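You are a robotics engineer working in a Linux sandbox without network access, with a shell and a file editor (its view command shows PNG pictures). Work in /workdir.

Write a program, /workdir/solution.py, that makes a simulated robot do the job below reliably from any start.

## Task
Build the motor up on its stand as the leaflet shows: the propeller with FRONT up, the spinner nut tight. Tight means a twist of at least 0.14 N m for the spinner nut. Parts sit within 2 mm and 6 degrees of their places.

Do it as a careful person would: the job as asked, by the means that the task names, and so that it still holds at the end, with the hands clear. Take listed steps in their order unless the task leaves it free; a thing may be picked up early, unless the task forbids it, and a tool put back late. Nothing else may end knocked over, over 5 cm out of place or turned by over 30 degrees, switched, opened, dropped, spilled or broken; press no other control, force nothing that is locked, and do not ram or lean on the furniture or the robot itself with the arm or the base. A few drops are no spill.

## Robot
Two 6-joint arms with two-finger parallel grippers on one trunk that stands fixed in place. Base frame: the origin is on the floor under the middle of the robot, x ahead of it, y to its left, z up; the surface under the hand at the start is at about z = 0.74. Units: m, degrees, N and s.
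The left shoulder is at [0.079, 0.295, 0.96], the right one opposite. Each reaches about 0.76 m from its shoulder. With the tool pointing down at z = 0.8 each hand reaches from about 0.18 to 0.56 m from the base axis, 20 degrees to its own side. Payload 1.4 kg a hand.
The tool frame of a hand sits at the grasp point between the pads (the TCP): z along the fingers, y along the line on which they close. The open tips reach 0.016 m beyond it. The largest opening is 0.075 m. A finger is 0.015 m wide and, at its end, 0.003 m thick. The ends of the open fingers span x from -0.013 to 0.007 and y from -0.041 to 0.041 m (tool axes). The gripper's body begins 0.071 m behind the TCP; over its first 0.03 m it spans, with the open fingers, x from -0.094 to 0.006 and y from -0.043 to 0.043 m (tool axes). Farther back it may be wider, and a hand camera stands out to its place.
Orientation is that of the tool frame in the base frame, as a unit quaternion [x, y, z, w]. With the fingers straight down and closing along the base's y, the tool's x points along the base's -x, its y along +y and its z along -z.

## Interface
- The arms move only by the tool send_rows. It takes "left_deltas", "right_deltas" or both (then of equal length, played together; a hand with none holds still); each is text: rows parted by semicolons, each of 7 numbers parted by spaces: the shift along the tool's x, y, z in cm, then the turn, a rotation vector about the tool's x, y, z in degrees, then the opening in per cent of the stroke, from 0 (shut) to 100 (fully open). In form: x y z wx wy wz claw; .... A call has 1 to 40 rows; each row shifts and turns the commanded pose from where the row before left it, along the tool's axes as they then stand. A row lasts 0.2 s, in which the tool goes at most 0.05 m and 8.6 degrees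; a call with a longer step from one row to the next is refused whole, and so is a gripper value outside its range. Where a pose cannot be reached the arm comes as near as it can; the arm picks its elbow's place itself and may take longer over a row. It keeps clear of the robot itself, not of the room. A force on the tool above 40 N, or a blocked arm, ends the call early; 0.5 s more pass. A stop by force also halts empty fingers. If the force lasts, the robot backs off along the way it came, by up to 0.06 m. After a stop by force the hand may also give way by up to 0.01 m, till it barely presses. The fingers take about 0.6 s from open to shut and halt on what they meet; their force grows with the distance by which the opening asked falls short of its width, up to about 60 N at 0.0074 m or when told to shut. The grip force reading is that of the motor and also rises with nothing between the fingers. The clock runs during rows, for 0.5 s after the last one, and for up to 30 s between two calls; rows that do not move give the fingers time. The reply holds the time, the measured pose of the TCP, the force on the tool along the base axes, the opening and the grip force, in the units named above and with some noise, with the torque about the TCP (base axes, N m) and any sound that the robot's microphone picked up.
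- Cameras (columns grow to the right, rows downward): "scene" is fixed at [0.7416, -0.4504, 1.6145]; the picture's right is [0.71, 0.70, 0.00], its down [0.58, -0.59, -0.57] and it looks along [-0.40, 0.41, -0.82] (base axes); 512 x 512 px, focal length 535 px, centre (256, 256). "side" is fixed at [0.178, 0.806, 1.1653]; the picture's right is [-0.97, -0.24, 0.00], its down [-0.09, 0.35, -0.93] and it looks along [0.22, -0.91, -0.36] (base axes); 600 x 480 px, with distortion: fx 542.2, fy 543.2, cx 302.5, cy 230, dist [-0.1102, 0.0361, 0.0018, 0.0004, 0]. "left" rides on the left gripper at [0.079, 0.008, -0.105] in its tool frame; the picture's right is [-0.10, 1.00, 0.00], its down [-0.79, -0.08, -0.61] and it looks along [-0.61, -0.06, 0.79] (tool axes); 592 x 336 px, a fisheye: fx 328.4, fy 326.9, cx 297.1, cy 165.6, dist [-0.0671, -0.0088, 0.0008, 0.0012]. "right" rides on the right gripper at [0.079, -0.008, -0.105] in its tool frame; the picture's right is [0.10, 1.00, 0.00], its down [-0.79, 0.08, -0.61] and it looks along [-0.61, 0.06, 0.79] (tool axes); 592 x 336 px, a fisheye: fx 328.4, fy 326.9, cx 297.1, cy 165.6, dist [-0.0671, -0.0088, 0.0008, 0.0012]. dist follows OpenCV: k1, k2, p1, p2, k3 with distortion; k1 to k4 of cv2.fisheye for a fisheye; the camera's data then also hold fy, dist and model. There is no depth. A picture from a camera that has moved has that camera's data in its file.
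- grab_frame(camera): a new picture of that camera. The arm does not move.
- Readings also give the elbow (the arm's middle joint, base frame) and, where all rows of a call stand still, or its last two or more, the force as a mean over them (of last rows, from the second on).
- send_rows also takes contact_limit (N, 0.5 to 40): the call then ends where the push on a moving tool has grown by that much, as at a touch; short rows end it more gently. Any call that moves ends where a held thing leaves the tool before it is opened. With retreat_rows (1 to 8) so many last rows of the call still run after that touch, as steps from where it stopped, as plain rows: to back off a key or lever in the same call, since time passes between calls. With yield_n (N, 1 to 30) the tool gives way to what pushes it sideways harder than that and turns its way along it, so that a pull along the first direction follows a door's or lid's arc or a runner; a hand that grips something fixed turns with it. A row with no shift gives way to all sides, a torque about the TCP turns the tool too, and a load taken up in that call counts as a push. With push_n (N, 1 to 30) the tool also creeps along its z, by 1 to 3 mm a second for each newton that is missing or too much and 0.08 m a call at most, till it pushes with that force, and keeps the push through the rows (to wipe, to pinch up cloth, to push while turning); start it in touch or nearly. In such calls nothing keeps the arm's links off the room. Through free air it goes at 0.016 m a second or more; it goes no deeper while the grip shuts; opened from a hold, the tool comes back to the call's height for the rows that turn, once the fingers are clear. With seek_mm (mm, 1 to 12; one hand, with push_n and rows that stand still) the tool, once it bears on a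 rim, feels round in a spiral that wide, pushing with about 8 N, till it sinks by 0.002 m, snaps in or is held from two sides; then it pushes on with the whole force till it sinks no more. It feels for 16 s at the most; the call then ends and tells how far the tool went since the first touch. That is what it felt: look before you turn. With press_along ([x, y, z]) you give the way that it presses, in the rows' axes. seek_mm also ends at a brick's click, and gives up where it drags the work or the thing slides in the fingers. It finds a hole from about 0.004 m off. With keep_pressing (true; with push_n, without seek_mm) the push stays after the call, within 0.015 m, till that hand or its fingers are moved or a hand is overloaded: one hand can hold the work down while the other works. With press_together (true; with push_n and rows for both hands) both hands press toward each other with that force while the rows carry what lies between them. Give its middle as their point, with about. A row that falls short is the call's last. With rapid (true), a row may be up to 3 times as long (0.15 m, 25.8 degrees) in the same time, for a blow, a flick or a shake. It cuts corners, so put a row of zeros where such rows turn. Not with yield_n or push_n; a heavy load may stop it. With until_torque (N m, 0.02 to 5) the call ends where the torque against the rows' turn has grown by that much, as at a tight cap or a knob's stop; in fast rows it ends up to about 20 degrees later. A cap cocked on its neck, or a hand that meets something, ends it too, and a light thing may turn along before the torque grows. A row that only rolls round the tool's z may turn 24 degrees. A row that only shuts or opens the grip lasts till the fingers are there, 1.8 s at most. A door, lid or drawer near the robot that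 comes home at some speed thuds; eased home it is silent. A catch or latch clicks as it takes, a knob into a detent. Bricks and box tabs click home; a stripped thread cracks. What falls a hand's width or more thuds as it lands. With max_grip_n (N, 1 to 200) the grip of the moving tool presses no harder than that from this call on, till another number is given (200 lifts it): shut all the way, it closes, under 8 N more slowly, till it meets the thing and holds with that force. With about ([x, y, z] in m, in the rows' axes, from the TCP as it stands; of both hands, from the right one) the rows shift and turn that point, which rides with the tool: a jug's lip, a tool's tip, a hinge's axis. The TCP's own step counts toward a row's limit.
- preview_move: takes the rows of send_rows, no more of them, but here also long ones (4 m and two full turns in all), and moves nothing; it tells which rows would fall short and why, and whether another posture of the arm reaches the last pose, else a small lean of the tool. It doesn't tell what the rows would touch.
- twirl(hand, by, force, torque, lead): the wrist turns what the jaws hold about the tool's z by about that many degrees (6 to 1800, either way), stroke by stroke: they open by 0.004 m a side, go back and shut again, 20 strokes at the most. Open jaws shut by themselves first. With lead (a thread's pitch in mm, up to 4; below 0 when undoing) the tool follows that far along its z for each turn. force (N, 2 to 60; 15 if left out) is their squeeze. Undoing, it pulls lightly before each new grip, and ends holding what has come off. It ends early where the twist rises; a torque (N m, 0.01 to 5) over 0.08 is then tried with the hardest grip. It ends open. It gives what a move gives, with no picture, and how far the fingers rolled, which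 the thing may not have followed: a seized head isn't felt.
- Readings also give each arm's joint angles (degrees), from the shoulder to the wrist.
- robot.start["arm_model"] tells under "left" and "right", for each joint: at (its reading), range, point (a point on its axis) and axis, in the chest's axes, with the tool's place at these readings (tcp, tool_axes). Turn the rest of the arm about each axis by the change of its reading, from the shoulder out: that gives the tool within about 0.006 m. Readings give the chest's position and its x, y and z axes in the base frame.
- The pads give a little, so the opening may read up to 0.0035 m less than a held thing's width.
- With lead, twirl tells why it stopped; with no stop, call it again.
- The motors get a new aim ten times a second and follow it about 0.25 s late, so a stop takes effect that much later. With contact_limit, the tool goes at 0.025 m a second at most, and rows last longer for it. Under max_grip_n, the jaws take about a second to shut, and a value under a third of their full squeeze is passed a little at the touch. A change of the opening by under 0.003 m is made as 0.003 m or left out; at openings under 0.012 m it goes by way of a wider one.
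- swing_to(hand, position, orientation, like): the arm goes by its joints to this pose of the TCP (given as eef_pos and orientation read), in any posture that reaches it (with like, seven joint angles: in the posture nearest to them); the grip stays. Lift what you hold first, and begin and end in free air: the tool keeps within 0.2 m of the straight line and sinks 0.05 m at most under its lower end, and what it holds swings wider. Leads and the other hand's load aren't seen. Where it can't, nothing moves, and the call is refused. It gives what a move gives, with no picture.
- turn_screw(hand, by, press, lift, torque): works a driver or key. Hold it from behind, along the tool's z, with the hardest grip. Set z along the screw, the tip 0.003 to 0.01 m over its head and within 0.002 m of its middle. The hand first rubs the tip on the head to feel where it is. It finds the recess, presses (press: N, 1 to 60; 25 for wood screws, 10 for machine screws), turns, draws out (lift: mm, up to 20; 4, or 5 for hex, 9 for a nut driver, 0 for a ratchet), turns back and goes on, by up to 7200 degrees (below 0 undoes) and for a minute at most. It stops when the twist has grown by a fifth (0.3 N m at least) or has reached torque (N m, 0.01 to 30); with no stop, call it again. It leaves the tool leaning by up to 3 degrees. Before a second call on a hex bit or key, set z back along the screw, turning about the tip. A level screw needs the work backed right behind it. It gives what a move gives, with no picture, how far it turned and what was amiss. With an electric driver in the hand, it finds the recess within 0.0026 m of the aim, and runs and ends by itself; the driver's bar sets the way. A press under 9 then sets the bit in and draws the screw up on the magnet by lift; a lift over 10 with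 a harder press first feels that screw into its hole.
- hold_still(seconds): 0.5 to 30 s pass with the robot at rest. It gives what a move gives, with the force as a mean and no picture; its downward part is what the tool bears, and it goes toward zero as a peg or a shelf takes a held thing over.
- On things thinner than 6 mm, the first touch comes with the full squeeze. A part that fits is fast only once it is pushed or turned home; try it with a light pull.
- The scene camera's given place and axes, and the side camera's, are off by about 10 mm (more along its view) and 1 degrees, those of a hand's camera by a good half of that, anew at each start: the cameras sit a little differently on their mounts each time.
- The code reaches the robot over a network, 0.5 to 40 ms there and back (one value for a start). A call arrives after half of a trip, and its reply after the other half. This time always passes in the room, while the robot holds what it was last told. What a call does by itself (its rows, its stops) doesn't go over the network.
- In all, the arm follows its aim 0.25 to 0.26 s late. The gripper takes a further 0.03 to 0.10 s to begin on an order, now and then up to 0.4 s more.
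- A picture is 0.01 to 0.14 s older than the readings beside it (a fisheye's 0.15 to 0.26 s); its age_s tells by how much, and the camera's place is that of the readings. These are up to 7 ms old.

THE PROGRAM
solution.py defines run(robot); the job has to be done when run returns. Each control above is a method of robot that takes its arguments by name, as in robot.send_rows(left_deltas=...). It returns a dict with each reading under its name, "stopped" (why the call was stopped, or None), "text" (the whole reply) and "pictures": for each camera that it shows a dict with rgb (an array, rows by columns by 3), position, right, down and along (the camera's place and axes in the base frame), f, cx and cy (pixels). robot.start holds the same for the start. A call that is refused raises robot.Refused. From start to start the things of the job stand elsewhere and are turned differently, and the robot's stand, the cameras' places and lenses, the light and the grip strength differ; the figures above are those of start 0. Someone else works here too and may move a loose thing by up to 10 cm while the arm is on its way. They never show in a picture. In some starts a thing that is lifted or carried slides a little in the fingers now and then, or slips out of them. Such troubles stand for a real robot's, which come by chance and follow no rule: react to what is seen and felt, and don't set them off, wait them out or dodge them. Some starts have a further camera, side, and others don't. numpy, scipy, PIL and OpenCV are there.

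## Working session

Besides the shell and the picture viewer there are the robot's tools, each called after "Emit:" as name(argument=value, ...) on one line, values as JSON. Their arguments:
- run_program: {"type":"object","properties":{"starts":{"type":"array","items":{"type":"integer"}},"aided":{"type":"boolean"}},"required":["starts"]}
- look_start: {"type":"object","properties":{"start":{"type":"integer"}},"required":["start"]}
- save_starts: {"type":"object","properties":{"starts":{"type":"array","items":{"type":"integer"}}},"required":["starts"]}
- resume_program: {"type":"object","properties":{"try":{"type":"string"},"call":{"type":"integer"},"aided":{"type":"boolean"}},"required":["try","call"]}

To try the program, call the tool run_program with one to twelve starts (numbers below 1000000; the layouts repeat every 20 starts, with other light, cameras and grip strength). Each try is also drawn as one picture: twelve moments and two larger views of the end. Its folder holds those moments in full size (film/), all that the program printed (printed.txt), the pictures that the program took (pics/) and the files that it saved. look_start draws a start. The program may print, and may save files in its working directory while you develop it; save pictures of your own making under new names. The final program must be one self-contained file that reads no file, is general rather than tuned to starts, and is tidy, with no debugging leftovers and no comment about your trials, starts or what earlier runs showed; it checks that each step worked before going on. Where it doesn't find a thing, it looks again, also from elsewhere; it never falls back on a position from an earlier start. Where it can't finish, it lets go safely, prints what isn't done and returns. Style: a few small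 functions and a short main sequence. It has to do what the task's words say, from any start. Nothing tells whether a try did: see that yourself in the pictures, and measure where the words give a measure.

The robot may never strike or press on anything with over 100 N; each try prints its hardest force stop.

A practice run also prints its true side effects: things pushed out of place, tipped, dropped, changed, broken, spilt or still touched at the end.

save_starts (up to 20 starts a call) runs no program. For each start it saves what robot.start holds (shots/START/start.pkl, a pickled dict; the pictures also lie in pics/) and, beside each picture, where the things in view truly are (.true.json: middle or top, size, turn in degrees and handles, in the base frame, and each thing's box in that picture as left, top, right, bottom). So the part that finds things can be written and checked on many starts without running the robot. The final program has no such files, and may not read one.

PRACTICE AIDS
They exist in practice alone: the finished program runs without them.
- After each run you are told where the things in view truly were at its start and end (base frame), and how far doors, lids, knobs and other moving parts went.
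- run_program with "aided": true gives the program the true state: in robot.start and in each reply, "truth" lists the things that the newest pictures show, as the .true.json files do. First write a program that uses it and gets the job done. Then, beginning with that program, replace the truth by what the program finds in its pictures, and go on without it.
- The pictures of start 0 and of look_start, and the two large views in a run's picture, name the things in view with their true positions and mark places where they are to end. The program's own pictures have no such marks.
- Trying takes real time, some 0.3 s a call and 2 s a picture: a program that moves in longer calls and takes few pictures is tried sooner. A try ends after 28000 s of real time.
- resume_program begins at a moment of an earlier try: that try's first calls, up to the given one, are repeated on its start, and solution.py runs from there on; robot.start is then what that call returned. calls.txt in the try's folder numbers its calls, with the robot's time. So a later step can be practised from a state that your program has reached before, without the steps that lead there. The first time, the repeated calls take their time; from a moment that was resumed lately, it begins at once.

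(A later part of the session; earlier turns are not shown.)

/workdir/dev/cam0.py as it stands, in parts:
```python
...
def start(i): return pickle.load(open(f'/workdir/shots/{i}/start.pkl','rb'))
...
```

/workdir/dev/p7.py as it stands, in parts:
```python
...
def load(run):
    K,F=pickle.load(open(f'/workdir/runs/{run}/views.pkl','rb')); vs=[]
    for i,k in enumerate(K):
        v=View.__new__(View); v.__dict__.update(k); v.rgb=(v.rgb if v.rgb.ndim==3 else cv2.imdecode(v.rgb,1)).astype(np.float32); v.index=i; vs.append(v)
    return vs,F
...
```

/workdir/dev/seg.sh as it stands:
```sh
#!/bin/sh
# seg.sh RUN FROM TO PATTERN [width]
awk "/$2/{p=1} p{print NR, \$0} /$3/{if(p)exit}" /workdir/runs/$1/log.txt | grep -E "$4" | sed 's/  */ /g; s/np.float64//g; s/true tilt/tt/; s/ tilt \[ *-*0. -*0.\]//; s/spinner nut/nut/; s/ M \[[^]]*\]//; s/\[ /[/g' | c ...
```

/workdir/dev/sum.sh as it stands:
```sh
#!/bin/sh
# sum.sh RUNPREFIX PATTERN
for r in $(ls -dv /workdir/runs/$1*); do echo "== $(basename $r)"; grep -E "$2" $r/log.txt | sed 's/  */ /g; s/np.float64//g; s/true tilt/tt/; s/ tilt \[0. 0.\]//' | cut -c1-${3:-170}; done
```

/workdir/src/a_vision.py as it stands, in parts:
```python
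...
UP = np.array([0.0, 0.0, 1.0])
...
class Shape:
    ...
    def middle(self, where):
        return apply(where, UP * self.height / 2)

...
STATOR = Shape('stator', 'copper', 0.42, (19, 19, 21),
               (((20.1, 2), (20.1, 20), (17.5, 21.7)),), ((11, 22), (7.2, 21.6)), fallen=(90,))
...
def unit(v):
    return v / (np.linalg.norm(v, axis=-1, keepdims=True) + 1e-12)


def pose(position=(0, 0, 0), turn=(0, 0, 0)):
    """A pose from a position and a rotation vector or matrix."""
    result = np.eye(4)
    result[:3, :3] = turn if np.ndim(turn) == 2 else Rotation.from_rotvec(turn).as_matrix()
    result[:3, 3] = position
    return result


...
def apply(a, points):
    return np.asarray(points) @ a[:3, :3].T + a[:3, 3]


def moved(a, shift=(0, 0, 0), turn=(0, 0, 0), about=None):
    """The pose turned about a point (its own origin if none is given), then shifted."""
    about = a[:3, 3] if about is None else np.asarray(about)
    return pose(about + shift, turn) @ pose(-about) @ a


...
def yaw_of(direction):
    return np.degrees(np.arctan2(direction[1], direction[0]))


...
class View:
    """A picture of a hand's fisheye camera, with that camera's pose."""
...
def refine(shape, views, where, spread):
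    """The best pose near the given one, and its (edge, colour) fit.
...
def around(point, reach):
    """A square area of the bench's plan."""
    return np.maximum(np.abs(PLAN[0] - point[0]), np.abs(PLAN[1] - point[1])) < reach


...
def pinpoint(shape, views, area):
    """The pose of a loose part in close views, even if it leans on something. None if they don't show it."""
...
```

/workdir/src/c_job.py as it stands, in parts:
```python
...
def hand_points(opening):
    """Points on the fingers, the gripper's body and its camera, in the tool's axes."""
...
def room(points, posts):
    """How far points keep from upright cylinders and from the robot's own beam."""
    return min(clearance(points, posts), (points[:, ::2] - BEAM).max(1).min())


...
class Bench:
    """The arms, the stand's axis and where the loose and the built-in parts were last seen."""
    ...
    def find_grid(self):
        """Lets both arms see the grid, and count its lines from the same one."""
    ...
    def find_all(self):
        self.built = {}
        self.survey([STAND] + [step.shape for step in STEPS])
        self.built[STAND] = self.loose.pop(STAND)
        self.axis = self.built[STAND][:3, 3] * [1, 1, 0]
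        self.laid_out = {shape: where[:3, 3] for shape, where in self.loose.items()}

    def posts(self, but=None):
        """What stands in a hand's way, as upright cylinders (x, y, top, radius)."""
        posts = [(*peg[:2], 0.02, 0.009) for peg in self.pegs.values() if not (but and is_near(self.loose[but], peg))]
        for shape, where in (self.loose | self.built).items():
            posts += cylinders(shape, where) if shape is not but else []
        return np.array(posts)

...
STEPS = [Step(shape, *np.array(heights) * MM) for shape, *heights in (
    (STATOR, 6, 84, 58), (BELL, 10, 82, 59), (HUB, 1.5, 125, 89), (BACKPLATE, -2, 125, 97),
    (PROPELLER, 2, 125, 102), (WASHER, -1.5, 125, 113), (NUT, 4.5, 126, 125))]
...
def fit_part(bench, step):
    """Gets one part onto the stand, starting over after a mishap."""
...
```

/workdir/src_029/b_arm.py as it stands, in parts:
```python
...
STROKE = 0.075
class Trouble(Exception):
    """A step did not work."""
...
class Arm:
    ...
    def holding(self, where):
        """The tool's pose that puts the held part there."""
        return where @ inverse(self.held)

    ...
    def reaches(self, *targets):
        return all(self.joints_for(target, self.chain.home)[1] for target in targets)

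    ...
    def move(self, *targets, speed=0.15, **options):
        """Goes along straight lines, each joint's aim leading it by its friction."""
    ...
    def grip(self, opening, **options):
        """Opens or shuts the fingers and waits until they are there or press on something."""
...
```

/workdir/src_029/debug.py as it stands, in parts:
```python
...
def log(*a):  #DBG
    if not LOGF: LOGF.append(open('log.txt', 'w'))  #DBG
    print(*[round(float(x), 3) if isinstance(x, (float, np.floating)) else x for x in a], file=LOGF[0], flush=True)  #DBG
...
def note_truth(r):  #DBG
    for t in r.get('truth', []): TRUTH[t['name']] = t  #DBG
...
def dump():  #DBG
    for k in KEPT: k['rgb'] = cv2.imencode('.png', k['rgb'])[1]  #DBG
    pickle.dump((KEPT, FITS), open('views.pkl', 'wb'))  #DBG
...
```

```bash
cd /workdir; dev/sum.sh 030 "FIT [a-z]* bell|SEATED|GRIP|AROUND|TROUBLE|held" 190; dev/seg.sh 030_start116 "GRIP" "FIT seated" " t " 150
```

```text
== 030_start116
 FIT find bell [4, 6, 7, 8, 9, 10] [446.2 237.4 0. ] fit [0.26 0.73] ERR [-12.8 0.4 28. ] tt 118 yaw 131.0
 FIT survey bell [4, 5, 6, 7, 8, 9, 10, 11, 12, 13] [446.2 237.4 0. ] fit [0. 0.] ERR [-12.8 0.4 28. ] tt 118 yaw 131.0
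 FIT seated bell [16, 17] [360.4 50.3 50.1] fit [ 0.25 -0. ] ERR [ -98.6 -186.7 78.1] tt 118 yaw 131.0
STATOR SEATED True BELL SEATED False
 FIT find bell [18, 19, 20, 21] [449.6 231.4 0. ] fit [0.24 0.94] ERR [-9.4 -5.6 28. ] tt 118 yaw 131.0
 FIT find bell [18, 19, 20, 21] [458.1 226.5 -12. ] fit [0.22 0.88] ERR [ -0.9 -10.5 16. ] tt 118 yaw 131.0
 FIT find bell [18, 19, 20, 21] [456.3 226. 3.4] tilt [-35. 9.] fit [0.46 0.92] ERR [ -2.7 -11. 31.4] tt 118 yaw 131.0
 FIT find bell [18, 19, 20, 21] [457. 226.2 3.5] tilt [-36. 8.] fit [0.46 0.92] ERR [ -2. -10.8 31.5] tt 118 yaw 131.0
 FIT find bell [18, 19, 20, 21] [456.6 226.1 3.4] tilt [-35. 9.] fit [0.46 0.92] ERR [ -2.4 -10.9 31.4] tt 118 yaw 131.0
 FIT find bell [18, 19, 20, 21] [456.8 226.7 3.5] tilt [-36. 9.] fit [0.43 0.92] ERR [ -2.2 -10.3 31.5] tt 118 yaw 131.0
 FIT find bell [18, 19, 20, 21] [431.3 232.9 32.4] tilt [50. 4.] fit [0.7 0.89] ERR [-27.7 -4.1 60.4] tt 118 yaw 131.0
 FIT find bell [18, 19, 20, 21] [435.3 244.7 23.7] tilt [ 34. -46.] fit [0.44 0.88] ERR [-23.7 7.7 51.7] tt 118 yaw 131.0
 FIT find bell [18, 19, 20, 21] [431.3 233.1 32.3] tilt [50. 2.] fit [0.67 0.89] ERR [-27.7 -3.9 60.3] tt 118 yaw 131.0
 FIT find bell [18, 19, 20, 21] [431. 232.7 32. ] tilt [50. 6.] fit [0.69 0.89] ERR [-28. -4.3 60. ] tt 118 yaw 131.0
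 FIT find bell [18, 19, 20, 21] [429.3 233.7 35. ] tilt [50. 5.] fit [0.75 0.86] ERR [-29.7 -3.3 63. ] tt 118 yaw 131.0
 FIT find bell [18, 19, 20, 21] [429.3 233.8 35. ] tilt [50. 5.] fit [0.75 0.86] ERR [-29.7 -3.2 63. ] tt 118 yaw 131.0
 FIT find bell [18, 19, 20, 21] [434.1 237.8 39.6] tilt [ 34. -11.] fit [0.53 0.88] ERR [-24.9 0.8 67.6] tt 118 yaw 131.0
 FIT find bell [18, 19, 20, 21] [434.5 238.8 39.5] tilt [ 30. -19.] fit [0.5 0.91] ERR [-24.5 1.8 67.5] tt 118 yaw 131.0
 FIT find bell [18, 19, 20, 21] [440.4 230.9 22.9] tilt [ 40. -16.] fit [0.49 0.94] ERR [-18.6 -6.1 50.9] tt 118 yaw 131.0
 FIT find bell [18, 19, 20, 21] [440.9 229.3 21.2] tilt [48. -3.] fit [0.5 0.95] ERR [-18.1 -7.7 49.2] tt 118 yaw 131.0
 FIT find bell [18, 19, 20, 21] [440. 242. 17.5] tilt [ 31. -45.] fit [0.39 0.91] ERR [-19. 5. 45.5] tt 118 yaw 131.0
 FIT find bell [18, 19, 20, 21] [439.1 228.2 21.1] tilt [47. 9.] fit [0.5 0.94] ERR [-19.9 -8.8 49.1] tt 118 yaw 131.0
 FIT find bell [18, 19, 20, 21] [438.7 231.8 26.2] tilt [ 40. -11.] fit [0.56 0.95] ERR [-20.3 -5.2 54.2] tt 118 yaw 131.0
 FIT find bell [18, 19, 20, 21] [438.7 231.8 26.3] tilt [ 40. -12.] fit [0.56 0.94] ERR [-20.3 -5.2 54.3] tt 118 yaw 131.0
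 FIT find bell [18, 19, 20, 21] [437.3 229.1 24.2] tilt [47. 9.] fit [0.54 0.94] ERR [-21.7 -7.9 52.2] tt 118 yaw 131.0
 FIT find bell [18, 19, 20, 21] [438.7 232.1 26.8] tilt [ 37. -14.] fit [0.54 0.94] ERR [-20.3 -4.9 54.8] tt 118 yaw 131.0
AROUND bell [429.26 233.74 34.97] (array([ 0.46, 0.24, -0.03]), 118, 131.0)
 FIT find bell [22, 23] [454. 232.5 3.3] tilt [-36. 4.] fit [0.37 0.93] ERR [-5. -4.5 31.3] tt 118 yaw 131.0
 FIT find bell [22, 23] [453.4 234.7 2.6] tilt [-32. -2.] fit [0.38 0.92] ERR [-5.6 -2.3 30.6] tt 118 yaw 131.0
 FIT find bell [22, 23] [453. 234.3 2.4] tilt [-31. -1.] fit [0.37 0.92] ERR [-6. -2.7 30.4] tt 118 yaw 131.0
 FIT find bell [22, 23] [450. 232.8 1.6] tilt [-25. 3.] fit [0.33 0.88] ERR [-9. -4.2 29.6] tt 118 yaw 131.0
 FIT find bell [22, 23] [430.7 233.6 32.4] tilt [50. 4.] fit [0.71 0.89] ERR [-28.3 -3.4 60.4] tt 118 yaw 131.0
 FIT find bell [22, 23] [454.5 234.9 16.9] tilt [-48. -3.] fit [0.49 0.91] ERR [-4.5 -2.1 44.9] tt 118 yaw 131.0
 FIT find bell [22, 23] [437.2 245.9 31.6] tilt [ 23. -46.] fit [0.4 0.89] ERR [-21.8 8.9 59.6] tt 118 yaw 131.0
 FIT find bell [22, 23] [429.7 233.8 31.3] tilt [52. 2.] fit [0.63 0.9 ] ERR [-29.3 -3.2 59.3] tt 118 yaw 131.0
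 FIT find bell [22, 23] [429.4 233.8 35. ] tilt [50. 5.] fit [0.78 0.87] ERR [-29.6 -3.2 63. ] tt 118 yaw 131.0
 FIT find bell [22, 23] [429.4 233.8 35. ] tilt [50. 5.] fit [0.78 0.87] ERR [-29.6 -3.2 63. ] tt 118 yaw 131.0
 FIT find bell [22, 23] [438.6 241.7 39.8] tilt [ 13. -32.] fit [0.48 0.87] ERR [-20.4 4.7 67.8] tt 118 yaw 131.0
 FIT find bell [22, 23] [429.4 233.7 35. ] tilt [50. 6.] fit [0.78 0.87] ERR [-29.6 -3.3 63. ] tt 118 yaw 131.0
 FIT find bell [22, 23] [435.8 233.4 20.3] tilt [50. 6.] fit [0.4 0.94] ERR [-23.2 -3.6 48.3] tt 118 yaw 131.0
 FIT find bell [22, 23] [432.8 241.2 15.9] tilt [ 51. -23.] fit [0.37 0.86] ERR [-26.2 4.2 43.9] tt 118 yaw 131.0
 FIT find bell [22, 23] [458.5 229.1 8.9] tilt [-53. 14.] fit [0.28 0.87] ERR [-0.5 -7.9 36.9] tt 118 yaw 131.0
 FIT find bell [22, 23] [458.5 228.9 7.8] tilt [-51. 15.] fit [0.29 0.85] ERR [-0.5 -8.1 35.8] tt 118 yaw 131.0
 FIT find bell [22, 23] [435.1 232.9 25. ] tilt [46. -2.] fit [0.52 0.92] ERR [-23.9 -4.1 53. ] tt 118 yaw 131.0
 FIT find bell [22, 23] [434.7 232.1 23.6] tilt [47. 13.] fit [0.49 0.94] ERR [-24.3 -4.9 51.6] tt 118 yaw 131.0
 FIT find bell [22, 23] [433.7 232.8 23.3] tilt [50. -4.] fit [0.49 0.93] ERR [-25.3 -4.2 51.3] tt 118 yaw 131.0
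 FIT find bell [22, 23] [441.3 245.4 24.6] tilt [ 18. -43.] fit [0.36 0.94] ERR [-17.7 8.4 52.6] tt 118 yaw 131.0
 FIT locate bell [22, 23] [429.4 233.7 35. ] tilt [50. 6.] fit [0.78 0.87] ERR [-29.6 -3.3 63. ] tt 118 yaw 131.0
 FIT leaning bell [22, 23] [429.7 233.7 34.5] tilt [50. 5.] fit [0.78 0.87] ERR [-29.3 -3.3 62.5] tt 118 yaw 131.0
GRIP bell left 0.0 6.44 -12.211 room 0.08 0.08
 FIT ready bell [24] [429.3 233.7 35. ] tilt [50. 6.] fit [0.78 0.9 ] ERR [-29.7 -3.3 63. ] tt 118 yaw 131.0
held [10.72 0. 5.81] 49.1
 FIT seated bell [27, 28] [360. 50.4 50.8] fit [0.19 0. ] ERR [ -55. -215.6 78.8] tt 118 yaw 41.0
 FIT find bell [30, 31, 32] [415.7 283.4 0. ] fit [0.23 0.77] ERR [ 0.7 17.4 28. ] tt 118 yaw 41.0
 FIT find bell [30, 31, 32] [423.8 286.4 1.6] tilt [-24. -9.] fit [0.25 0.81] ERR [ 8.8 20.4 29.6] tt 118 yaw 41.0
 FIT find bell [30, 31, 32] [424.1 284.6 2.1] tilt [-28. -8.] fit [0.25 0.82] ERR [ 9.1 18.6 30.1] tt 118 yaw 41.0
 FIT find bell [30, 31, 32] [425.4 287.3 2.6] tilt [-29. -13.] fit [0.22 0.78] ERR [10.4 21.3 30.6] tt 118 yaw 41.0
 FIT find bell [30, 31, 32] [397.4 283.9 25.5] tilt [57. -2.] fit [0.31 0.7 ] ERR [-17.6 17.9 53.5] tt 118 yaw 41.0
 FIT find bell [30, 31, 32] [409. 266.7 26.9] tilt [ 2. 57.] fit [0.36 0.74] ERR [-6. 0.7 54.9] tt 118 yaw 41.0
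 FIT find bell [31, 32] [424.6 285.9 25. ] tilt [-55. -15.] fit [0.28 0.71] ERR [ 9.6 19.9 53. ] tt 118 yaw 41.0
 FIT find bell [30, 31, 32] [405.8 294.6 34.9] tilt [ 16. -48.] fit [0.66 0.68] ERR [-9.2 28.6 62.9] tt 118 yaw 41.0
 FIT find bell [30, 31, 32] [403.2 279.4 40.3] tilt [25. 21.] fit [0.43 0.69] ERR [-11.8 13.4 68.3] tt 118 yaw 41.0
 FIT find bell [30, 31, 32] [405.8 294.6 34.9] tilt [ 16. -48.] fit [0.67 0.68] ERR [-9.2 28.6 62.9] tt 118 yaw 41.0
 FIT find bell [30, 31, 32] [402.7 281.4 40.4] tilt [30. 10.] fit [0.43 0.71] ERR [-12.3 15.4 68.4] tt 118 yaw 41.0
 FIT find bell [30, 31, 32] [431.8 285.5 11.4] tilt [-57. -7.] fit [0.29 0.71] ERR [16.8 19.5 39.4] tt 118 yaw 41.0
 FIT find bell [30, 32] [415.9 270.8 15.8] tilt [ 7. 56.] fit [0.33 0.75] ERR [ 0.9 4.8 43.8] tt 118 yaw 41.0
 FIT find bell [30, 31, 32] [403.2 280.6 13. ] tilt [56. 10.] fit [0.31 0.77] ERR [-11.8 14.6 41. ] tt 118 yaw 41.0
 FIT find bell [30, 31, 32] [415.2 270.8 16.4] tilt [11. 55.] fit [0.35 0.71] ERR [ 0.2 4.8 44.4] tt 118 yaw 41.0
 FIT find bell [30, 31, 32] [411.9 297.4 23.6] tilt [ 16. -47.] fit [0.51 0.73] ERR [-3.1 31.4 51.6] tt 118 yaw 41.0
 FIT find bell [30, 31, 32] [410. 281.7 28.6] tilt [29. 10.] fit [0.35 0.8 ] ERR [-5. 15.7 56.6] tt 118 yaw 41.0
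 FIT find bell [30, 31, 32] [412.2 297.3 23.7] tilt [ 17. -46.] fit [0.55 0.71] ERR [-2.8 31.3 51.7] tt 118 yaw 41.0
 FIT find bell [30, 31, 32] [409.8 279.7 29.1] tilt [26. 8.] fit [0.37 0.82] ERR [-5.2 13.7 57.1] tt 118 yaw 41.0
AROUND bell [405.81 294.65 34.92] (array([ 0.42, 0.27, -0.03]), 118, 41.0)
 FIT find bell [33, 34] [417.2 282.9 0. ] fit [0.26 0.89] ERR [ 2.2 16.9 28. ] tt 118 yaw 41.0
 FIT find bell [33, 34] [423. 276.6 2.8] tilt [-27. 20.] fit [0.3 0.94] ERR [ 8. 10.6 30.8] tt 118 yaw 41.0
 FIT find bell [33, 34] [413. 284.6 0.7] tilt [16. -4.] fit [0.29 0.88] ERR [-2. 18.6 28.7] tt 118 yaw 41.0
 FIT find bell [33, 34] [423. 281.2 1.5] tilt [-22. 12.] fit [0.32 0.91] ERR [ 8. 15.2 29.5] tt 118 yaw 41.0
 FIT find bell [33, 34] [413. 285.6 0.9] tilt [17. -9.] fit [0.29 0.89] ERR [-2. 19.6 28.9] tt 118 yaw 41.0
 FIT find bell [33, 34] [397. 284.8 27.5] tilt [56. -6.] fit [0.35 0.82] ERR [-18. 18.8 55.5] tt 118 yaw 41.0
 FIT find bell [33, 34] [423.2 283. 18.4] tilt [-51. -1.] fit [0.28 0.82] ERR [ 8.2 17. 46.4] tt 118 yaw 41.0
 FIT find bell [33, 34] [398.1 286.9 25.5] tilt [ 54. -18.] fit [0.3 0.85] ERR [-16.9 20.9 53.5] tt 118 yaw 41.0
 FIT find bell [33, 34] [423.1 284.4 22.5] tilt [-55. -14.] fit [0.28 0.86] ERR [ 8.1 18.4 50.5] tt 118 yaw 41.0
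 FIT find bell [33, 34] [406. 294.7 35. ] tilt [ 16. -48.] fit [0.68 0.84] ERR [-9. 28.7 63. ] tt 118 yaw 41.0
 FIT find bell [33, 34] [402.4 281.5 39.9] tilt [34. 6.] fit [0.44 0.84] ERR [-12.6 15.5 67.9] tt 118 yaw 41.0
 FIT find bell [33, 34] [401.7 281.2 39.9] tilt [33. 10.] fit [0.44 0.82] ERR [-13.3 15.2 67.9] tt 118 yaw 41.0
 FIT find bell [33, 34] [406. 294.7 35. ] tilt [ 16. -48.] fit [0.68 0.84] ERR [-9. 28.7 63. ] tt 118 yaw 41.0
 FIT find bell [33, 34] [404.3 283. 16.2] tilt [56. 3.] fit [0.34 0.85] ERR [-10.7 17. 44.2] tt 118 yaw 41.0
 FIT find bell [33, 34] [431.3 284.5 9.3] tilt [-55. -3.] fit [0.29 0.84] ERR [16.3 18.5 37.3] tt 118 yaw 41.0
 FIT find bell [33, 34] [410. 286.6 23.5] tilt [ 33. -24.] fit [0.34 0.92] ERR [-5. 20.6 51.5] tt 118 yaw 41.0
 FIT find bell [33, 34] [423.9 273.7 5. ] tilt [-28. 40.] fit [0.26 0.92] ERR [ 8.9 7.7 33. ] tt 118 yaw 41.0
 FIT find bell [33, 34] [410.8 295.1 24.1] tilt [ 20. -44.] fit [0.5 0.9] ERR [-4.2 29.1 52.1] tt 118 yaw 41.0
 FIT find bell [33, 34] [410.1 282.5 28.5] tilt [31. -1.] fit [0.44 0.94] ERR [-4.9 16.5 56.5] tt 118 yaw 41.0
 FIT find bell [33, 34] [410.3 280.9 28.2] tilt [30. 13.] fit [0.38 0.84] ERR [-4.7 14.9 56.2] tt 118 yaw 41.0
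 FIT find bell [33, 34] [411.4 294.8 24.5] tilt [ 18. -43.] fit [0.5 0.9] ERR [-3.6 28.8 52.5] tt 118 yaw 41.0
 FIT locate bell [33, 34] [406. 294.7 35. ] tilt [ 16. -48.] fit [0.68 0.84] ERR [-9. 28.7 63. ] tt 118 yaw 41.0
 FIT leaning bell [33, 34] [406.2 294.7 34.6] tilt [ 16. -48.] fit [0.68 0.84] ERR [-8.8 28.7 62.6] tt 118 yaw 41.0
GRIP bell left 32.0 -71.643 -3.07 room 0.033 0.033
 FIT ready bell [35] [405.8 294.5 35. ] tilt [ 16. -48.] fit [0.79 0.81] ERR [-9.2 28.5 63. ] tt 118 yaw 41.0
held [11.83 0. 14.15] 49.1
 FIT seated bell [38, 39] [360. 50.1 50.4] fit [0.21 0. ] ERR [ -45. -271.9 50.4] tt 0 yaw -25.0
 FIT find bell [40, 41] [405.8 322.4 0. ] fit [0.76 0.87] ERR [0.8 0.4 0. ] tt 0 yaw -25.0
 FIT find bell [40, 41] [393.2 311.4 32.6] tilt [30. 39.] fit [0.33 0.77] ERR [-11.8 -10.6 32.6] tt 0 yaw -25.0
 FIT find bell [40, 41] [392.4 315. 36. ] tilt [34. 19.] fit [0.42 0.73] ERR [-12.6 -7. 36. ] tt 0 yaw -25.0
 FIT find bell [40, 41] [393.1 314.6 36.2] tilt [29. 25.] fit [0.37 0.74] ERR [-11.9 -7.4 36.2] tt 0 yaw -25.0
 FIT find bell [40, 41] [403.2 303.2 27.2] tilt [-6. 56.] fit [0.3 0.74] ERR [ -1.8 -18.8 27.2] tt 0 yaw -25.0
 FIT find bell [40, 41] [393.9 311.2 34.9] tilt [16. 48.] fit [0.41 0.68] ERR [-11.1 -10.8 34.9] tt 0 yaw -25.0
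 FIT find bell [41] [403.7 307.7 35.2] tilt [-14. 48.] fit [0.33 0.87] ERR [ -1.3 -14.3 35.2] tt 0 yaw -25.0
 FIT find bell [41] [403.7 307.8 35.1] tilt [-13. 48.] fit [0.33 0.87] ERR [ -1.3 -14.2 35.1] tt 0 yaw -25.0
 FIT find bell [40, 41] [392.7 331.1 34.1] tilt [ 34. -40.] fit [0.31 0.75] ERR [-12.3 9.1 34.1] tt 0 yaw -25.0
 FIT find bell [40, 41] [395.7 332.9 22. ] tilt [ 39. -34.] fit [0.44 0.86] ERR [-9.3 10.9 22. ] tt 0 yaw -25.0
 FIT find bell [40, 41] [399.5 319. 26.7] tilt [33. 22.] fit [0.5 0.82] ERR [-5.5 -3. 26.7] tt 0 yaw -25.0
 FIT find bell [40, 41] [399.7 318.8 26.9] tilt [31. 24.] fit [0.51 0.83] ERR [-5.3 -3.2 26.9] tt 0 yaw -25.0
 FIT find bell [40, 41] [400.7 318.5 28.7] tilt [17. 24.] fit [0.52 0.88] ERR [-4.3 -3.5 28.7] tt 0 yaw -25.0
 FIT locate bell [40, 41] [405.8 322.4 0. ] fit [0.76 0.87] ERR [0.8 0.4 0. ] tt 0 yaw -25.0
 FIT leaning bell [40, 41] [406.2 322.7 -0.8] tilt [-0. -0.] fit [0.76 0.87] ERR [ 1.2 0.7 -0.8] tt 0 yaw -25.0
GRIP bell left 15.0 1.475 1.475 room 0.021 0.021
 FIT ready bell [42] [405.7 322.4 0. ] fit [0.72 0.94] ERR [0.7 0.4 0. ] tt 0 yaw -25.0
held [ 4.17 0. 27.49] 49.5
 FIT assumed bell [44] [359.3 54. 97.7] tilt [ 1. -1.] fit [0.65 0.95] ERR [0.3 1. 0.7] tt 1 yaw -67.0
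 FIT carried bell [44] [359.3 54. 97.6] tilt [ 1. -1.] fit [0.66 0.95] ERR [0.3 1. 0.6] tt 1 yaw -67.0
 FIT seated bell [46, 47] [360.9 49.8 58. ] fit [0.73 0.96] ERR [ 0.9 -0.2 -1. ] tt 0 yaw -67.0
143 t 382.9 l 10 move at [444.9 234.86 89.18] err [4.86 -0.08 4.39 0.08 -0.77 -0.06] F [0.37, -0.33, 1.74] w 75.0 0.1 
144 t 385.8 l 12 wiggle at [445.96 233.78 75.75] err [5.92 -1.15 2.96 -0.16 -0.95 0.01] F [3.47, -0.59, 0.1] w 75.0 0.0 
148 t 389.6 l 14 wiggle at [439.5 235.27 40.78] err [-0.46 0.41 -0.01 0.15 -0.04 -0.07] F [-0.5, 0.34, -0.52] w 75.0 0.0 
149 t 391.4 l 3 grip {'max_grip_n': 50} at [439.4 235.95 40.89] err [-0.56 1.09 0.1 0.08 0.04 -0.05] F [-0.65, 0.12, 0.01] w 49.1 49.4 
153 t 393.6 l 8 move at [438.49 237.32 75.26] err [-1.47 2.15 -5.55 0.19 0.49 0.02] F [1.77, -0.7, -4.08] w 49.1 48.5 
154 t 398.9 l 24 move at [402.81 321.46 70.56] err [-2.23 2.93 -4.6 1.19 0.8 0.12] F [-4.21, -3.84, -0.92] w 49.1 48.9 
157 t 402.3 l 14 wiggle at [402.84 322.21 40.23] err [-2.2 3.68 -2.93 1.13 0.47 -0.1 ] F [1.23, 0.59, -1.79] w 49.1 48.6 
158 t 405.0 l 11 wiggle at [402.79 318.93 41.81] err [-2.26 0.4 -1.35 0.31 0.48 -0.04] F [0.22, 0.65, -2.05] w 49.1 48.6 
159 t 407.9 l 12 wiggle at [406.86 318.87 35.42] err [1.81 0.34 0.26 0.1 -0.17 0.12] F [0.15, 0.15, -1.46] w 49.1 48.4 
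160 t 410.6 l 11 wiggle at [407.66 319.37 35.51] err [0.8 0.5 0.08 -0.03 -0.01 0.25] F [-1.45, -1.0, -1.3] w 49.1 49.0 
161 t 411.9 l 3 grip at [407.97 319.07 35.9 ] err [1.11 0.2 0.47 -0.2 -0.1 0.27] F [-0.56, -0.27, -0.53] w 65.3 0.1 
162 t 413.6 l 6 move at [411. 318.86 69.41] err [3.03 -0.21 3.51 -0.63 -0.31 0.34] F [0.61, -0.1, -2.56] w 65.3 0.1 
163 t 415.3 l 6 move at [413.68 320.23 184.63] err [2.68 1.37 3.76 -0.83 -0.25 0.49] F [0.1, -1.04, -1.92] w 65.3 0.0 
164 t 421.3 l 27 move at [361.81 52.95 213.55] err [1.46 2.38 7.54 -0.97 -0.86 -0.12] F [-3.73, 3.31, -1.79] w 65.3 0.1 
165 t 423.2 l 7 move at [355.47 68.4 206.47] err [2.38 0.99 6.81 -0.59 -0.68 0.13] F [2.89, -2.85, 1.07] w 75.0 0.2 
168 t 426.0 l 11 move at [344.9 56.01 207.6 ] err [2.21 0.51 7.93 -0.88 -0.89 -0.01] F [-1.5, 2.71, -1.05] w 75.0 0.0 
```

```bash
cd /workdir && nproc && cat > dev/r2.py <<'E'
"""old against new vision on saved close views"""
import sys,pickle,importlib.util,numpy as np,cv2
def mod(name,p):
    sp=importlib.util.spec_from_file_location(name,p); m=importlib.util.module_from_spec(sp); sys.modules[name]=m; sp.loader.exec_module(m); return m
O,N=mod('o','/workdir/src_029/a_vision.py'),mod('n','/workdir/src/a_vision.py')
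NM={'stator':'wound stator','bell':'motor bell','spinner nut':'spinner nut'}
def view(M,k):
    v=M.View.__new__(M.View); v.__dict__.update(k); v.rgb=(v.rgb if v.rgb.ndim==3 else cv2.imdecode(v.rgb,1)).astype(np.float32); return v
def shape(M,n): return {s.name:s for s in (M.STATOR,M.BELL,M.NUT)}[n]
mode=sys.argv[1]
for run in sys.argv[2:]:
    try: K,F=pickle.load(open(f'/workdir/runs/{run}/views.pkl','rb'))
    except Exception: continue
    st=[w for t,n,i,w,f in F if n=='stand']; T=[k['truth'] for k in K if 'motor stand' in k['truth']]
    if not st or not T: continue
    off=st[-1][:2,3]-T[0]['motor stand']['centre'][:2] if False else [w for t,n,i,w,f in F if n=='stand' and t!='find'][0][:2,3]-T[0]['motor stand']['centre'][:2]
    for tag,name,idx,w,f in F:
        if mode=='seat':
            if tag=='seated' and name in ('stator','bell'):
                print(run,name,*[M.refine(M.BELL,[view(M,K[i]) for i in idx],M.pose(np.r_[w[:2,3],.059]),(2,2,0))[1].round(2) for M in (O,N)],flush=True)
        elif tag=='locate' and name in NM:
            t=K[idx[-1]]['truth'][NM[name]]
            if (t['tilt']>8)!=(mode=='tilted'): continue
            out=[]
            for M in (O,N):
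                sh=shape(M,name); r=M.pinpoint(sh,[view(M,K[i]) for i in idx],M.around(sh.middle(w),.04))
                out.append('None' if r is None else f"{((M.apply(r,M.UP*sh.top/2)-np.r_[t['centre'][:2]+off,t['centre'][2]-.752])*1e3).round().astype(int)} {np.degrees(np.arccos(r[2,2].clip(-1,1))):.0f} y{M.yaw_of(r[:3,2]):.0f}")
            print(run,name[-6:],idx[0],'true',t['tilt'],'|',' | '.join(out),flush=True)
E
export OMP_NUM_THREADS=1 OPENBLAS_NUM_THREADS=1; ls runs | grep -E "^02[2-7]" | xargs -P4 -n3 python3 dev/r2.py tilted 2>&1 | sort; ls runs | grep -E "^027" | xargs -P4 -n3 python3 dev/r2.py seat | sort -k2
```

```text
2
                                                                     ~~~~~~~~~~~~~~~~~~~~~~~~~~~~~~~~~~~~~~~~~~~~~~~~~~^^^
                                                                     ~~~~~~~~~~~~~~~~~~~~~~~~~~~~~~~~~~~~~~~~~~~~~~~~~~^^^
                                                                     ~~~~~~~~~~~~~~~~~~~~~~~~~~~~~~~~~~~~~~~~~~~~~~~~~~^^^
                                                                     ~~~~~~~~~~~~~~~~~~~~~~~~~~~~~~~~~~~~~~~~~~~~~~~~~~^^^
    off=st[-1][:2,3]-T[0]['motor stand']['centre'][:2] if False else [w for t,n,i,w,f in F if n=='stand' and t!='find'][0][:2,3]-T[0]['motor stand']['centre'][:2]
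    off=st[-1][:2,3]-T[0]['motor stand']['centre'][:2] if False else [w for t,n,i,w,f in F if n=='stand' and t!='find'][0][:2,3]-T[0]['motor stand']['centre'][:2]
    off=st[-1][:2,3]-T[0]['motor stand']['centre'][:2] if False else [w for t,n,i,w,f in F if n=='stand' and t!='find'][0][:2,3]-T[0]['motor stand']['centre'][:2]
    off=st[-1][:2,3]-T[0]['motor stand']['centre'][:2] if False else [w for t,n,i,w,f in F if n=='stand' and t!='find'][0][:2,3]-T[0]['motor stand']['centre'][:2]
  File "/workdir/dev/r2.py", line 16, in <module>
  File "/workdir/dev/r2.py", line 16, in <module>
  File "/workdir/dev/r2.py", line 16, in <module>
  File "/workdir/dev/r2.py", line 16, in <module>
023_start20 er nut 114 true 115 | None | None
023_start20 er nut 142 true 115 | None | None
023_start20 er nut 160 true 115 | None | None
023_start20 er nut 188 true 115 | None | None
023_start36 er nut 102 true 102 | [ -55 -699    1] 134 y8 | [ -56 -699    0] 38 y176
023_start36 er nut 106 true 102 | [ -55 -699    1] 131 y8 | [ -53 -698   -2] 39 y-135
023_start36 er nut 110 true 102 | [ -55 -699    1] 130 y8 | [ -55 -699    1] 28 y-165
023_start36 er nut 114 true 102 | [ -55 -699    1] 130 y4 | [ -56 -700    2] 28 y-158
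023_start36 er nut 119 true 102 | [ -55 -700    1] 138 y35 | [ -55 -700    0] 27 y-164
023_start36 er nut 92 true 102 | None | None
024_start43 stator 22 true 27 | [ 0 -1  0] 26 y-1 | [ 0 -1  0] 26 y-1
024_start43 stator 42 true 90 | None | None
024_start43 stator 48 true 90 | None | None
024_start43 stator 54 true 90 | [-101 -511   12] 120 y-175 | [-101 -511   12] 121 y-176
024_start43 stator 60 true 90 | None | None
024_start50 er nut 103 true 99 | [ 0 -1  1] 102 y135 | [ 1 -1  0] 101 y136
024_start50 er nut 90 true 99 | [0 0 1] 98 y154 | [1 0 0] 100 y154
024_start50 er nut 95 true 99 | [-1 -1  1] 99 y157 | [1 0 0] 102 y153
024_start56 bell 45 true 24 | [ 1  0 -2] 24 y0 | [ 1  0 -2] 24 y0
025_start52 bell 112 true 24 | [ 3 -1 -5] 25 y89 | [ 3 -1 -5] 25 y89
025_start52 bell 142 true 24 | [ 1  0 -1] 25 y89 | [ 1  0 -1] 25 y89
025_start52 bell 172 true 24 | [ 1  0 -1] 25 y89 | [ 1  0 -1] 25 y88
025_start52 bell 22 true 24 | [ 2 -1 -3] 25 y89 | [ 2 -1 -3] 25 y89
025_start52 bell 52 true 24 | [ 2 -1 -4] 25 y89 | [ 2 -1 -4] 25 y89
025_start52 bell 82 true 24 | [ 2  0 -2] 25 y88 | [ 2  0 -2] 25 y88
027_start92 bell 24 true 24 | [ 1  0 -2] 25 y89 | [ 1  0 -2] 25 y89
IndexError: list index out of range
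IndexError: list index out of range
IndexError: list index out of range
IndexError: list index out of range
Traceback (most recent call last):
Traceback (most recent call last):
Traceback (most recent call last):
Traceback (most recent call last):
027_start85 bell [0.71 0.72] [0.71 0.95]
027_start60 bell [0.71 0.79] [0.71 0.96]
027_start66 bell [0.72 0.89] [0.72 0.96]
027_start71 bell [0.74 0.77] [0.74 0.96]
027_start69 bell [0.75 0.7 ] [0.75 0.96]
027_start74 bell [0.75 0.81] [0.75 0.96]
027_start75 bell [0.77 0.75] [0.77 0.96]
027_start92 bell [0.77 0.81] [0.77 0.95]
027_start65 bell [0.77 0.9 ] [0.77 0.96]
027_start67 bell [0.79 0.75] [0.79 0.95]
027_start68 bell [0.79 0.85] [0.79 0.95]
027_start64 bell [0.8  0.89] [0.8  0.95]
027_start92 stator [ 0.22 -0.  ] [ 0.22 -0.  ]
027_start69 stator [ 0.26 -0.  ] [ 0.26 -0.  ]
027_start75 stator [ 0.28 -0.02] [ 0.28 -0.03]
027_start67 stator [0.19 0.  ] [0.19 0.  ]
027_start60 stator [0.2 0. ] [0.2 0. ]
027_start65 stator [0.2 0. ] [0.2 0. ]
027_start66 stator [0.2 0. ] [0.2 0. ]
027_start64 stator [0.21 0.  ] [0.21 0.  ]
027_start71 stator [0.22 0.  ] [0.22 0.  ]
027_start85 stator [0.22 0.  ] [0.22 0.  ]
027_start74 stator [0.25 0.  ] [0.25 0.  ]
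027_start68 stator [0.27 0.  ] [0.27 0.  ]
```

```bash
cd /workdir && cat > src/z_fall.py <<'E'


DROPPED = set()
def test_drop(bench, step):
    shape, arm = step.shape, bench.busy
    if shape in DROPPED: return
    DROPPED.add(shape)
    rng = np.random.default_rng(int(abs(arm.robot.start['left_eef_pos'][0]) * 1e4) + len(DROPPED))
    arm.move(moved(arm.tool, UP * 0.03), speed=0.04)
    up = moved(arm.part, UP * rng.uniform(0.03, 0.09))
    for _ in range(30):
        axis = unit(np.r_[rng.normal(size=2), 0])
        goal = moved(up, turn=axis * np.radians(rng.uniform(55, 80) if shape is STATOR else rng.uniform(35, 65)))
        if arm.reaches(arm.holding(goal)) and apply(arm.holding(goal), hand_points(0.06))[:, 2].min() > 0.045 and room(apply(arm.holding(goal), hand_points(0.06)), bench.posts(shape)) > 0.02: break
    else:
        goal = up
    log('TEST', shape.name, goal[:3, 3] * 1e3, goal[:3, 2])
    arm.move(arm.holding(up), arm.holding(goal))
    arm.grip(STROKE)
    arm.move(arm.holding(up))
    raise Trouble('test drop')
def run(robot):
    try:
        note_truth(robot.start)
        bench = Bench(robot)
        bench.find_grid()
        bench.find_all()
        survey, count = bench.survey, []
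        def limited(*a):
            count.append(1)
            if len(count) > 2: raise KeyboardInterrupt
            try: survey(*a)
            except Trouble: raise KeyboardInterrupt
        bench.survey = limited
        for step in STEPS[:2]: fit_part(bench, step)
        print('both fitted')
    except (Trouble, KeyboardInterrupt) as t:
        print('gave up', t)
    finally:
        dump()
E
dev/build.sh c_job.py z_fall.py
```

```text
(no output)
```

Emit:
run_program(starts=[0,4,8,10,14,18], aided=true)

```text
start 0: the program ran to its end; ended at 481 s after 191 calls; force stops 0; side effects: none; picture: runs/031_start0/film.png
truly, at the start (base frame, m): wound stator middle [0.404, 0.335, 0.763], turned -24.0 degrees; motor bell middle [0.52, 0.202, 0.785], turned -134.0 degrees; drive hub middle [0.328, 0.125, 0.768], turned -90.0 degrees; spinner backplate middle [0.328, -0.255, 0.766], turned -90.0 degrees; large propeller middle [0.453, -0.3, 0.769], turned -90.0 degrees; propeller washer middle [0.328, -0.335, 0.766], turned -90.0 degrees; spinner nut middle [0.443, 0.265, 0.77], turned -90.0 degrees; motor stand middle [0.368, -0.065, 0.794], turned -90.0 degrees; motor board middle [0.358, -0.065, 0.755], turned -90.0 degrees; motor leaflet middle [0.675, -0.104, 0.873], turned -96.0 degrees
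truly, at the end (base frame, m): wound stator middle [0.369, -0.065, 0.821], turned 134.0 degrees; motor bell middle [0.369, -0.066, 0.844], turned 167.0 degrees; drive hub middle [0.328, 0.125, 0.768], turned -90.0 degrees; spinner backplate middle [0.328, -0.255, 0.766], turned -90.0 degrees; large propeller middle [0.453, -0.3, 0.769], turned -90.0 degrees; propeller washer middle [0.328, -0.335, 0.766], turned -90.0 degrees; spinner nut middle [0.443, 0.265, 0.77], turned -90.0 degrees; motor stand middle [0.369, -0.066, 0.794], turned -90.0 degrees; motor board middle [0.358, -0.065, 0.755], turned -90.0 degrees; motor leaflet middle [0.675, -0.104, 0.873], turned -96.0 degrees; trailing edge strip middle [0.58, -0.578, 0.755], turned 6.0 degrees; top spar middle [0.583, -0.63, 0.756], turned 0.0 degrees
With the stator: test drop
With the bell: test drop
both fitted

start 4: the program ran to its end; ended at 398 s after 160 calls; force stops 0; side effects: none; picture: runs/031_start4/film.png
truly, at the start (base frame, m): wound stator middle [0.342, 0.325, 0.763], turned -179.0 degrees; motor bell middle [0.52, 0.276, 0.785], turned 153.0 degrees; drive hub middle [0.328, 0.175, 0.768], turned -90.0 degrees; spinner backplate middle [0.328, -0.205, 0.766], turned -90.0 degrees; large propeller middle [0.453, -0.25, 0.769], turned -90.0 degrees; propeller washer middle [0.328, -0.285, 0.766], turned -90.0 degrees; spinner nut middle [0.443, 0.315, 0.77], turned -90.0 degrees; motor stand middle [0.368, -0.015, 0.794], turned -90.0 degrees; motor board middle [0.358, -0.015, 0.755], turned -90.0 degrees; motor leaflet middle [0.674, -0.117, 0.873], turned -87.0 degrees
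truly, at the end (base frame, m): wound stator middle [0.368, -0.015, 0.821], turned 85.0 degrees; motor bell middle [0.368, -0.015, 0.844], turned 105.0 degrees; drive hub middle [0.328, 0.175, 0.768], turned -90.0 degrees; spinner backplate middle [0.328, -0.205, 0.766], turned -90.0 degrees; large propeller middle [0.453, -0.25, 0.769], turned -90.0 degrees; propeller washer middle [0.328, -0.285, 0.766], turned -90.0 degrees; spinner nut middle [0.443, 0.315, 0.77], turned -90.0 degrees; motor stand middle [0.368, -0.015, 0.794], turned -90.0 degrees; motor board middle [0.358, -0.015, 0.755], turned -90.0 degrees; motor leaflet middle [0.674, -0.117, 0.873], turned -87.0 degrees; trailing edge strip middle [0.58, -0.528, 0.755], turned 6.0 degrees; top spar middle [0.583, -0.58, 0.756], turned 0.0 degrees; leading edge dowel middle [0.583, -0.614, 0.756], turned 0.0 degrees; rear spar middle [0.582, -0.646, 0.757], turned 0.0 degrees
With the stator: test drop
With the bell: test drop
both fitted

start 8: the program ran to its end; ended at 520 s after 188 calls; force stops 0; side effects: none; picture: runs/031_start8/film.png
truly, at the start (base frame, m): wound stator middle [0.533, 0.31, 0.763], turned 63.0 degrees; motor bell middle [0.51, 0.096, 0.785], turned 132.0 degrees; drive hub middle [0.328, 0.225, 0.768], turned -90.0 degrees; spinner backplate middle [0.328, -0.155, 0.766], turned -90.0 degrees; large propeller middle [0.453, -0.2, 0.769], turned -90.0 degrees; propeller washer middle [0.328, -0.235, 0.766], turned -90.0 degrees; spinner nut middle [0.443, 0.365, 0.77], turned -90.0 degrees; motor stand middle [0.368, 0.035, 0.794], turned -90.0 degrees; motor board middle [0.358, 0.035, 0.755], turned -90.0 degrees
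truly, at the end (base frame, m): wound stator middle [0.368, 0.035, 0.821], turned 21.0 degrees; motor bell middle [0.368, 0.035, 0.844], turned 113.0 degrees; drive hub middle [0.328, 0.225, 0.768], turned -90.0 degrees; spinner backplate middle [0.328, -0.155, 0.766], turned -90.0 degrees; large propeller middle [0.453, -0.2, 0.769], turned -90.0 degrees; propeller washer middle [0.328, -0.235, 0.766], turned -90.0 degrees; spinner nut middle [0.443, 0.365, 0.77], turned -90.0 degrees; motor stand middle [0.368, 0.035, 0.794], turned -90.0 degrees; motor board middle [0.358, 0.035, 0.755], turned -90.0 degrees; trailing edge strip middle [0.58, -0.478, 0.755], turned 6.0 degrees; motor leaflet middle [0.704, 0.008, 0.873], turned -97.0 degrees; top spar middle [0.583, -0.53, 0.756], turned 0.0 degrees; leading edge dowel middle [0.583, -0.564, 0.756], turned 0.0 degrees; rear spar middle [0.581, -0.596, 0.757], turned 0.0 degrees; main spar middle [0.581, -0.628, 0.759], turned 0.0 degrees
With the stator: test drop
With the bell: it has moved
With the bell: test drop
both fitted

start 10: the program ran to its end; ended at 435 s after 167 calls; force stops 0; side effects: none; picture: runs/031_start10/film.png
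truly, at the start (base frame, m): wound stator middle [0.45, 0.223, 0.763], turned -54.0 degrees; motor bell middle [0.332, 0.406, 0.785], turned -132.0 degrees; drive hub middle [0.328, 0.275, 0.768], turned -90.0 degrees; spinner backplate middle [0.328, -0.105, 0.766], turned -90.0 degrees; large propeller middle [0.453, -0.15, 0.769], turned -90.0 degrees; propeller washer middle [0.328, -0.185, 0.766], turned -90.0 degrees; spinner nut middle [0.443, 0.415, 0.77], turned -90.0 degrees; motor stand middle [0.368, 0.085, 0.794], turned -90.0 degrees; motor board middle [0.358, 0.085, 0.755], turned -90.0 degrees; motor leaflet middle [0.665, 0.009, 0.873], turned -87.0 degrees
truly, at the end (base frame, m): wound stator middle [0.368, 0.085, 0.821], turned -77.0 degrees; motor bell middle [0.368, 0.085, 0.844], turned 139.0 degrees; drive hub middle [0.328, 0.275, 0.768], turned -90.0 degrees; spinner backplate middle [0.328, -0.105, 0.766], turned -90.0 degrees; large propeller middle [0.453, -0.15, 0.769], turned -90.0 degrees; propeller washer middle [0.328, -0.185, 0.766], turned -90.0 degrees; spinner nut middle [0.443, 0.415, 0.77], turned -90.0 degrees; motor stand middle [0.368, 0.085, 0.794], turned -90.0 degrees; motor board middle [0.358, 0.085, 0.755], turned -90.0 degrees; motor leaflet middle [0.665, 0.009, 0.873], turned -87.0 degrees; trailing edge strip middle [0.58, -0.428, 0.755], turned 6.0 degrees; top spar middle [0.583, -0.48, 0.756], turned 0.0 degrees; leading edge dowel middle [0.583, -0.514, 0.756], turned 0.0 degrees; rear spar middle [0.581, -0.546, 0.757], turned 0.0 degrees; main spar middle [0.581, -0.578, 0.759], turned 0.0 degrees
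With the stator: stopped in row 5 (left hand): the held thing left the tool; the commanded pose is now the measured one
With the bell: test drop
both fitted

start 14: the program ran to its end; ended at 496 s after 188 calls; force stops 0; side effects: none; picture: runs/031_start14/film.png
truly, at the start (base frame, m): wound stator middle [0.495, 0.058, 0.763], turned -39.0 degrees; motor bell middle [0.341, 0.274, 0.785], turned 49.0 degrees; drive hub middle [0.328, 0.175, 0.768], turned -90.0 degrees; spinner backplate middle [0.328, -0.205, 0.766], turned -90.0 degrees; large propeller middle [0.453, -0.25, 0.769], turned -90.0 degrees; propeller washer middle [0.328, -0.285, 0.766], turned -90.0 degrees; spinner nut middle [0.455, 0.352, 0.77], turned 132.0 degrees; motor stand middle [0.368, -0.015, 0.794], turned -90.0 degrees; motor board middle [0.358, -0.015, 0.755], turned -90.0 degrees; motor leaflet middle [0.666, -0.102, 0.873], turned -87.0 degrees
truly, at the end (base frame, m): wound stator middle [0.368, -0.015, 0.821], turned -148.0 degrees; motor bell middle [0.368, -0.015, 0.844], turned 42.0 degrees; drive hub middle [0.328, 0.175, 0.768], turned -90.0 degrees; spinner backplate middle [0.328, -0.205, 0.766], turned -90.0 degrees; large propeller middle [0.453, -0.25, 0.769], turned -90.0 degrees; propeller washer middle [0.328, -0.285, 0.766], turned -90.0 degrees; spinner nut middle [0.455, 0.352, 0.77], turned 132.0 degrees; motor stand middle [0.368, -0.015, 0.794], turned -90.0 degrees; motor board middle [0.358, -0.015, 0.755], turned -90.0 degrees; motor leaflet middle [0.666, -0.102, 0.873], turned -87.0 degrees; trailing edge strip middle [0.58, -0.528, 0.755], turned 6.0 degrees; top spar middle [0.583, -0.58, 0.756], turned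 0.0 degrees; leading edge dowel middle [0.583, -0.614, 0.756], turned 0.0 degrees
With the stator: it has moved
With the stator: test drop
With the bell: test drop
both fitted

start 18: the program ran to its end; ended at 399 s after 158 calls; force stops 0; side effects: none; picture: runs/031_start18/film.png
truly, at the start (base frame, m): wound stator middle [0.298, 0.146, 0.763], turned -117.0 degrees; motor bell middle [0.476, 0.212, 0.785], turned -40.0 degrees; drive hub middle [0.378, 0.225, 0.768], turned -90.0 degrees; spinner backplate middle [0.378, -0.155, 0.766], turned -90.0 degrees; large propeller middle [0.503, -0.2, 0.769], turned -90.0 degrees; propeller washer middle [0.378, -0.235, 0.766], turned -90.0 degrees; spinner nut middle [0.49, 0.397, 0.77], turned -105.0 degrees; motor stand middle [0.418, 0.035, 0.794], turned -90.0 degrees; motor board middle [0.408, 0.035, 0.755], turned -90.0 degrees
truly, at the end (base frame, m): wound stator middle [0.418, 0.035, 0.821], turned -115.0 degrees; motor bell middle [0.418, 0.035, 0.844], turned -63.0 degrees; drive hub middle [0.378, 0.225, 0.768], turned -90.0 degrees; spinner backplate middle [0.378, -0.155, 0.766], turned -90.0 degrees; large propeller middle [0.503, -0.2, 0.769], turned -90.0 degrees; propeller washer middle [0.378, -0.235, 0.766], turned -90.0 degrees; spinner nut middle [0.49, 0.397, 0.77], turned -105.0 degrees; motor stand middle [0.418, 0.035, 0.794], turned -90.0 degrees; motor board middle [0.408, 0.035, 0.755], turned -90.0 degrees; motor leaflet middle [0.743, -0.027, 0.873], turned -96.0 degrees; trailing edge strip middle [0.63, -0.478, 0.755], turned 6.0 degrees; top spar middle [0.633, -0.53, 0.756], turned 0.0 degrees; leading edge dowel middle [0.633, -0.564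, 0.756], turned 0.0 degrees
With the stator: test drop
With the bell: test drop
both fitted
```

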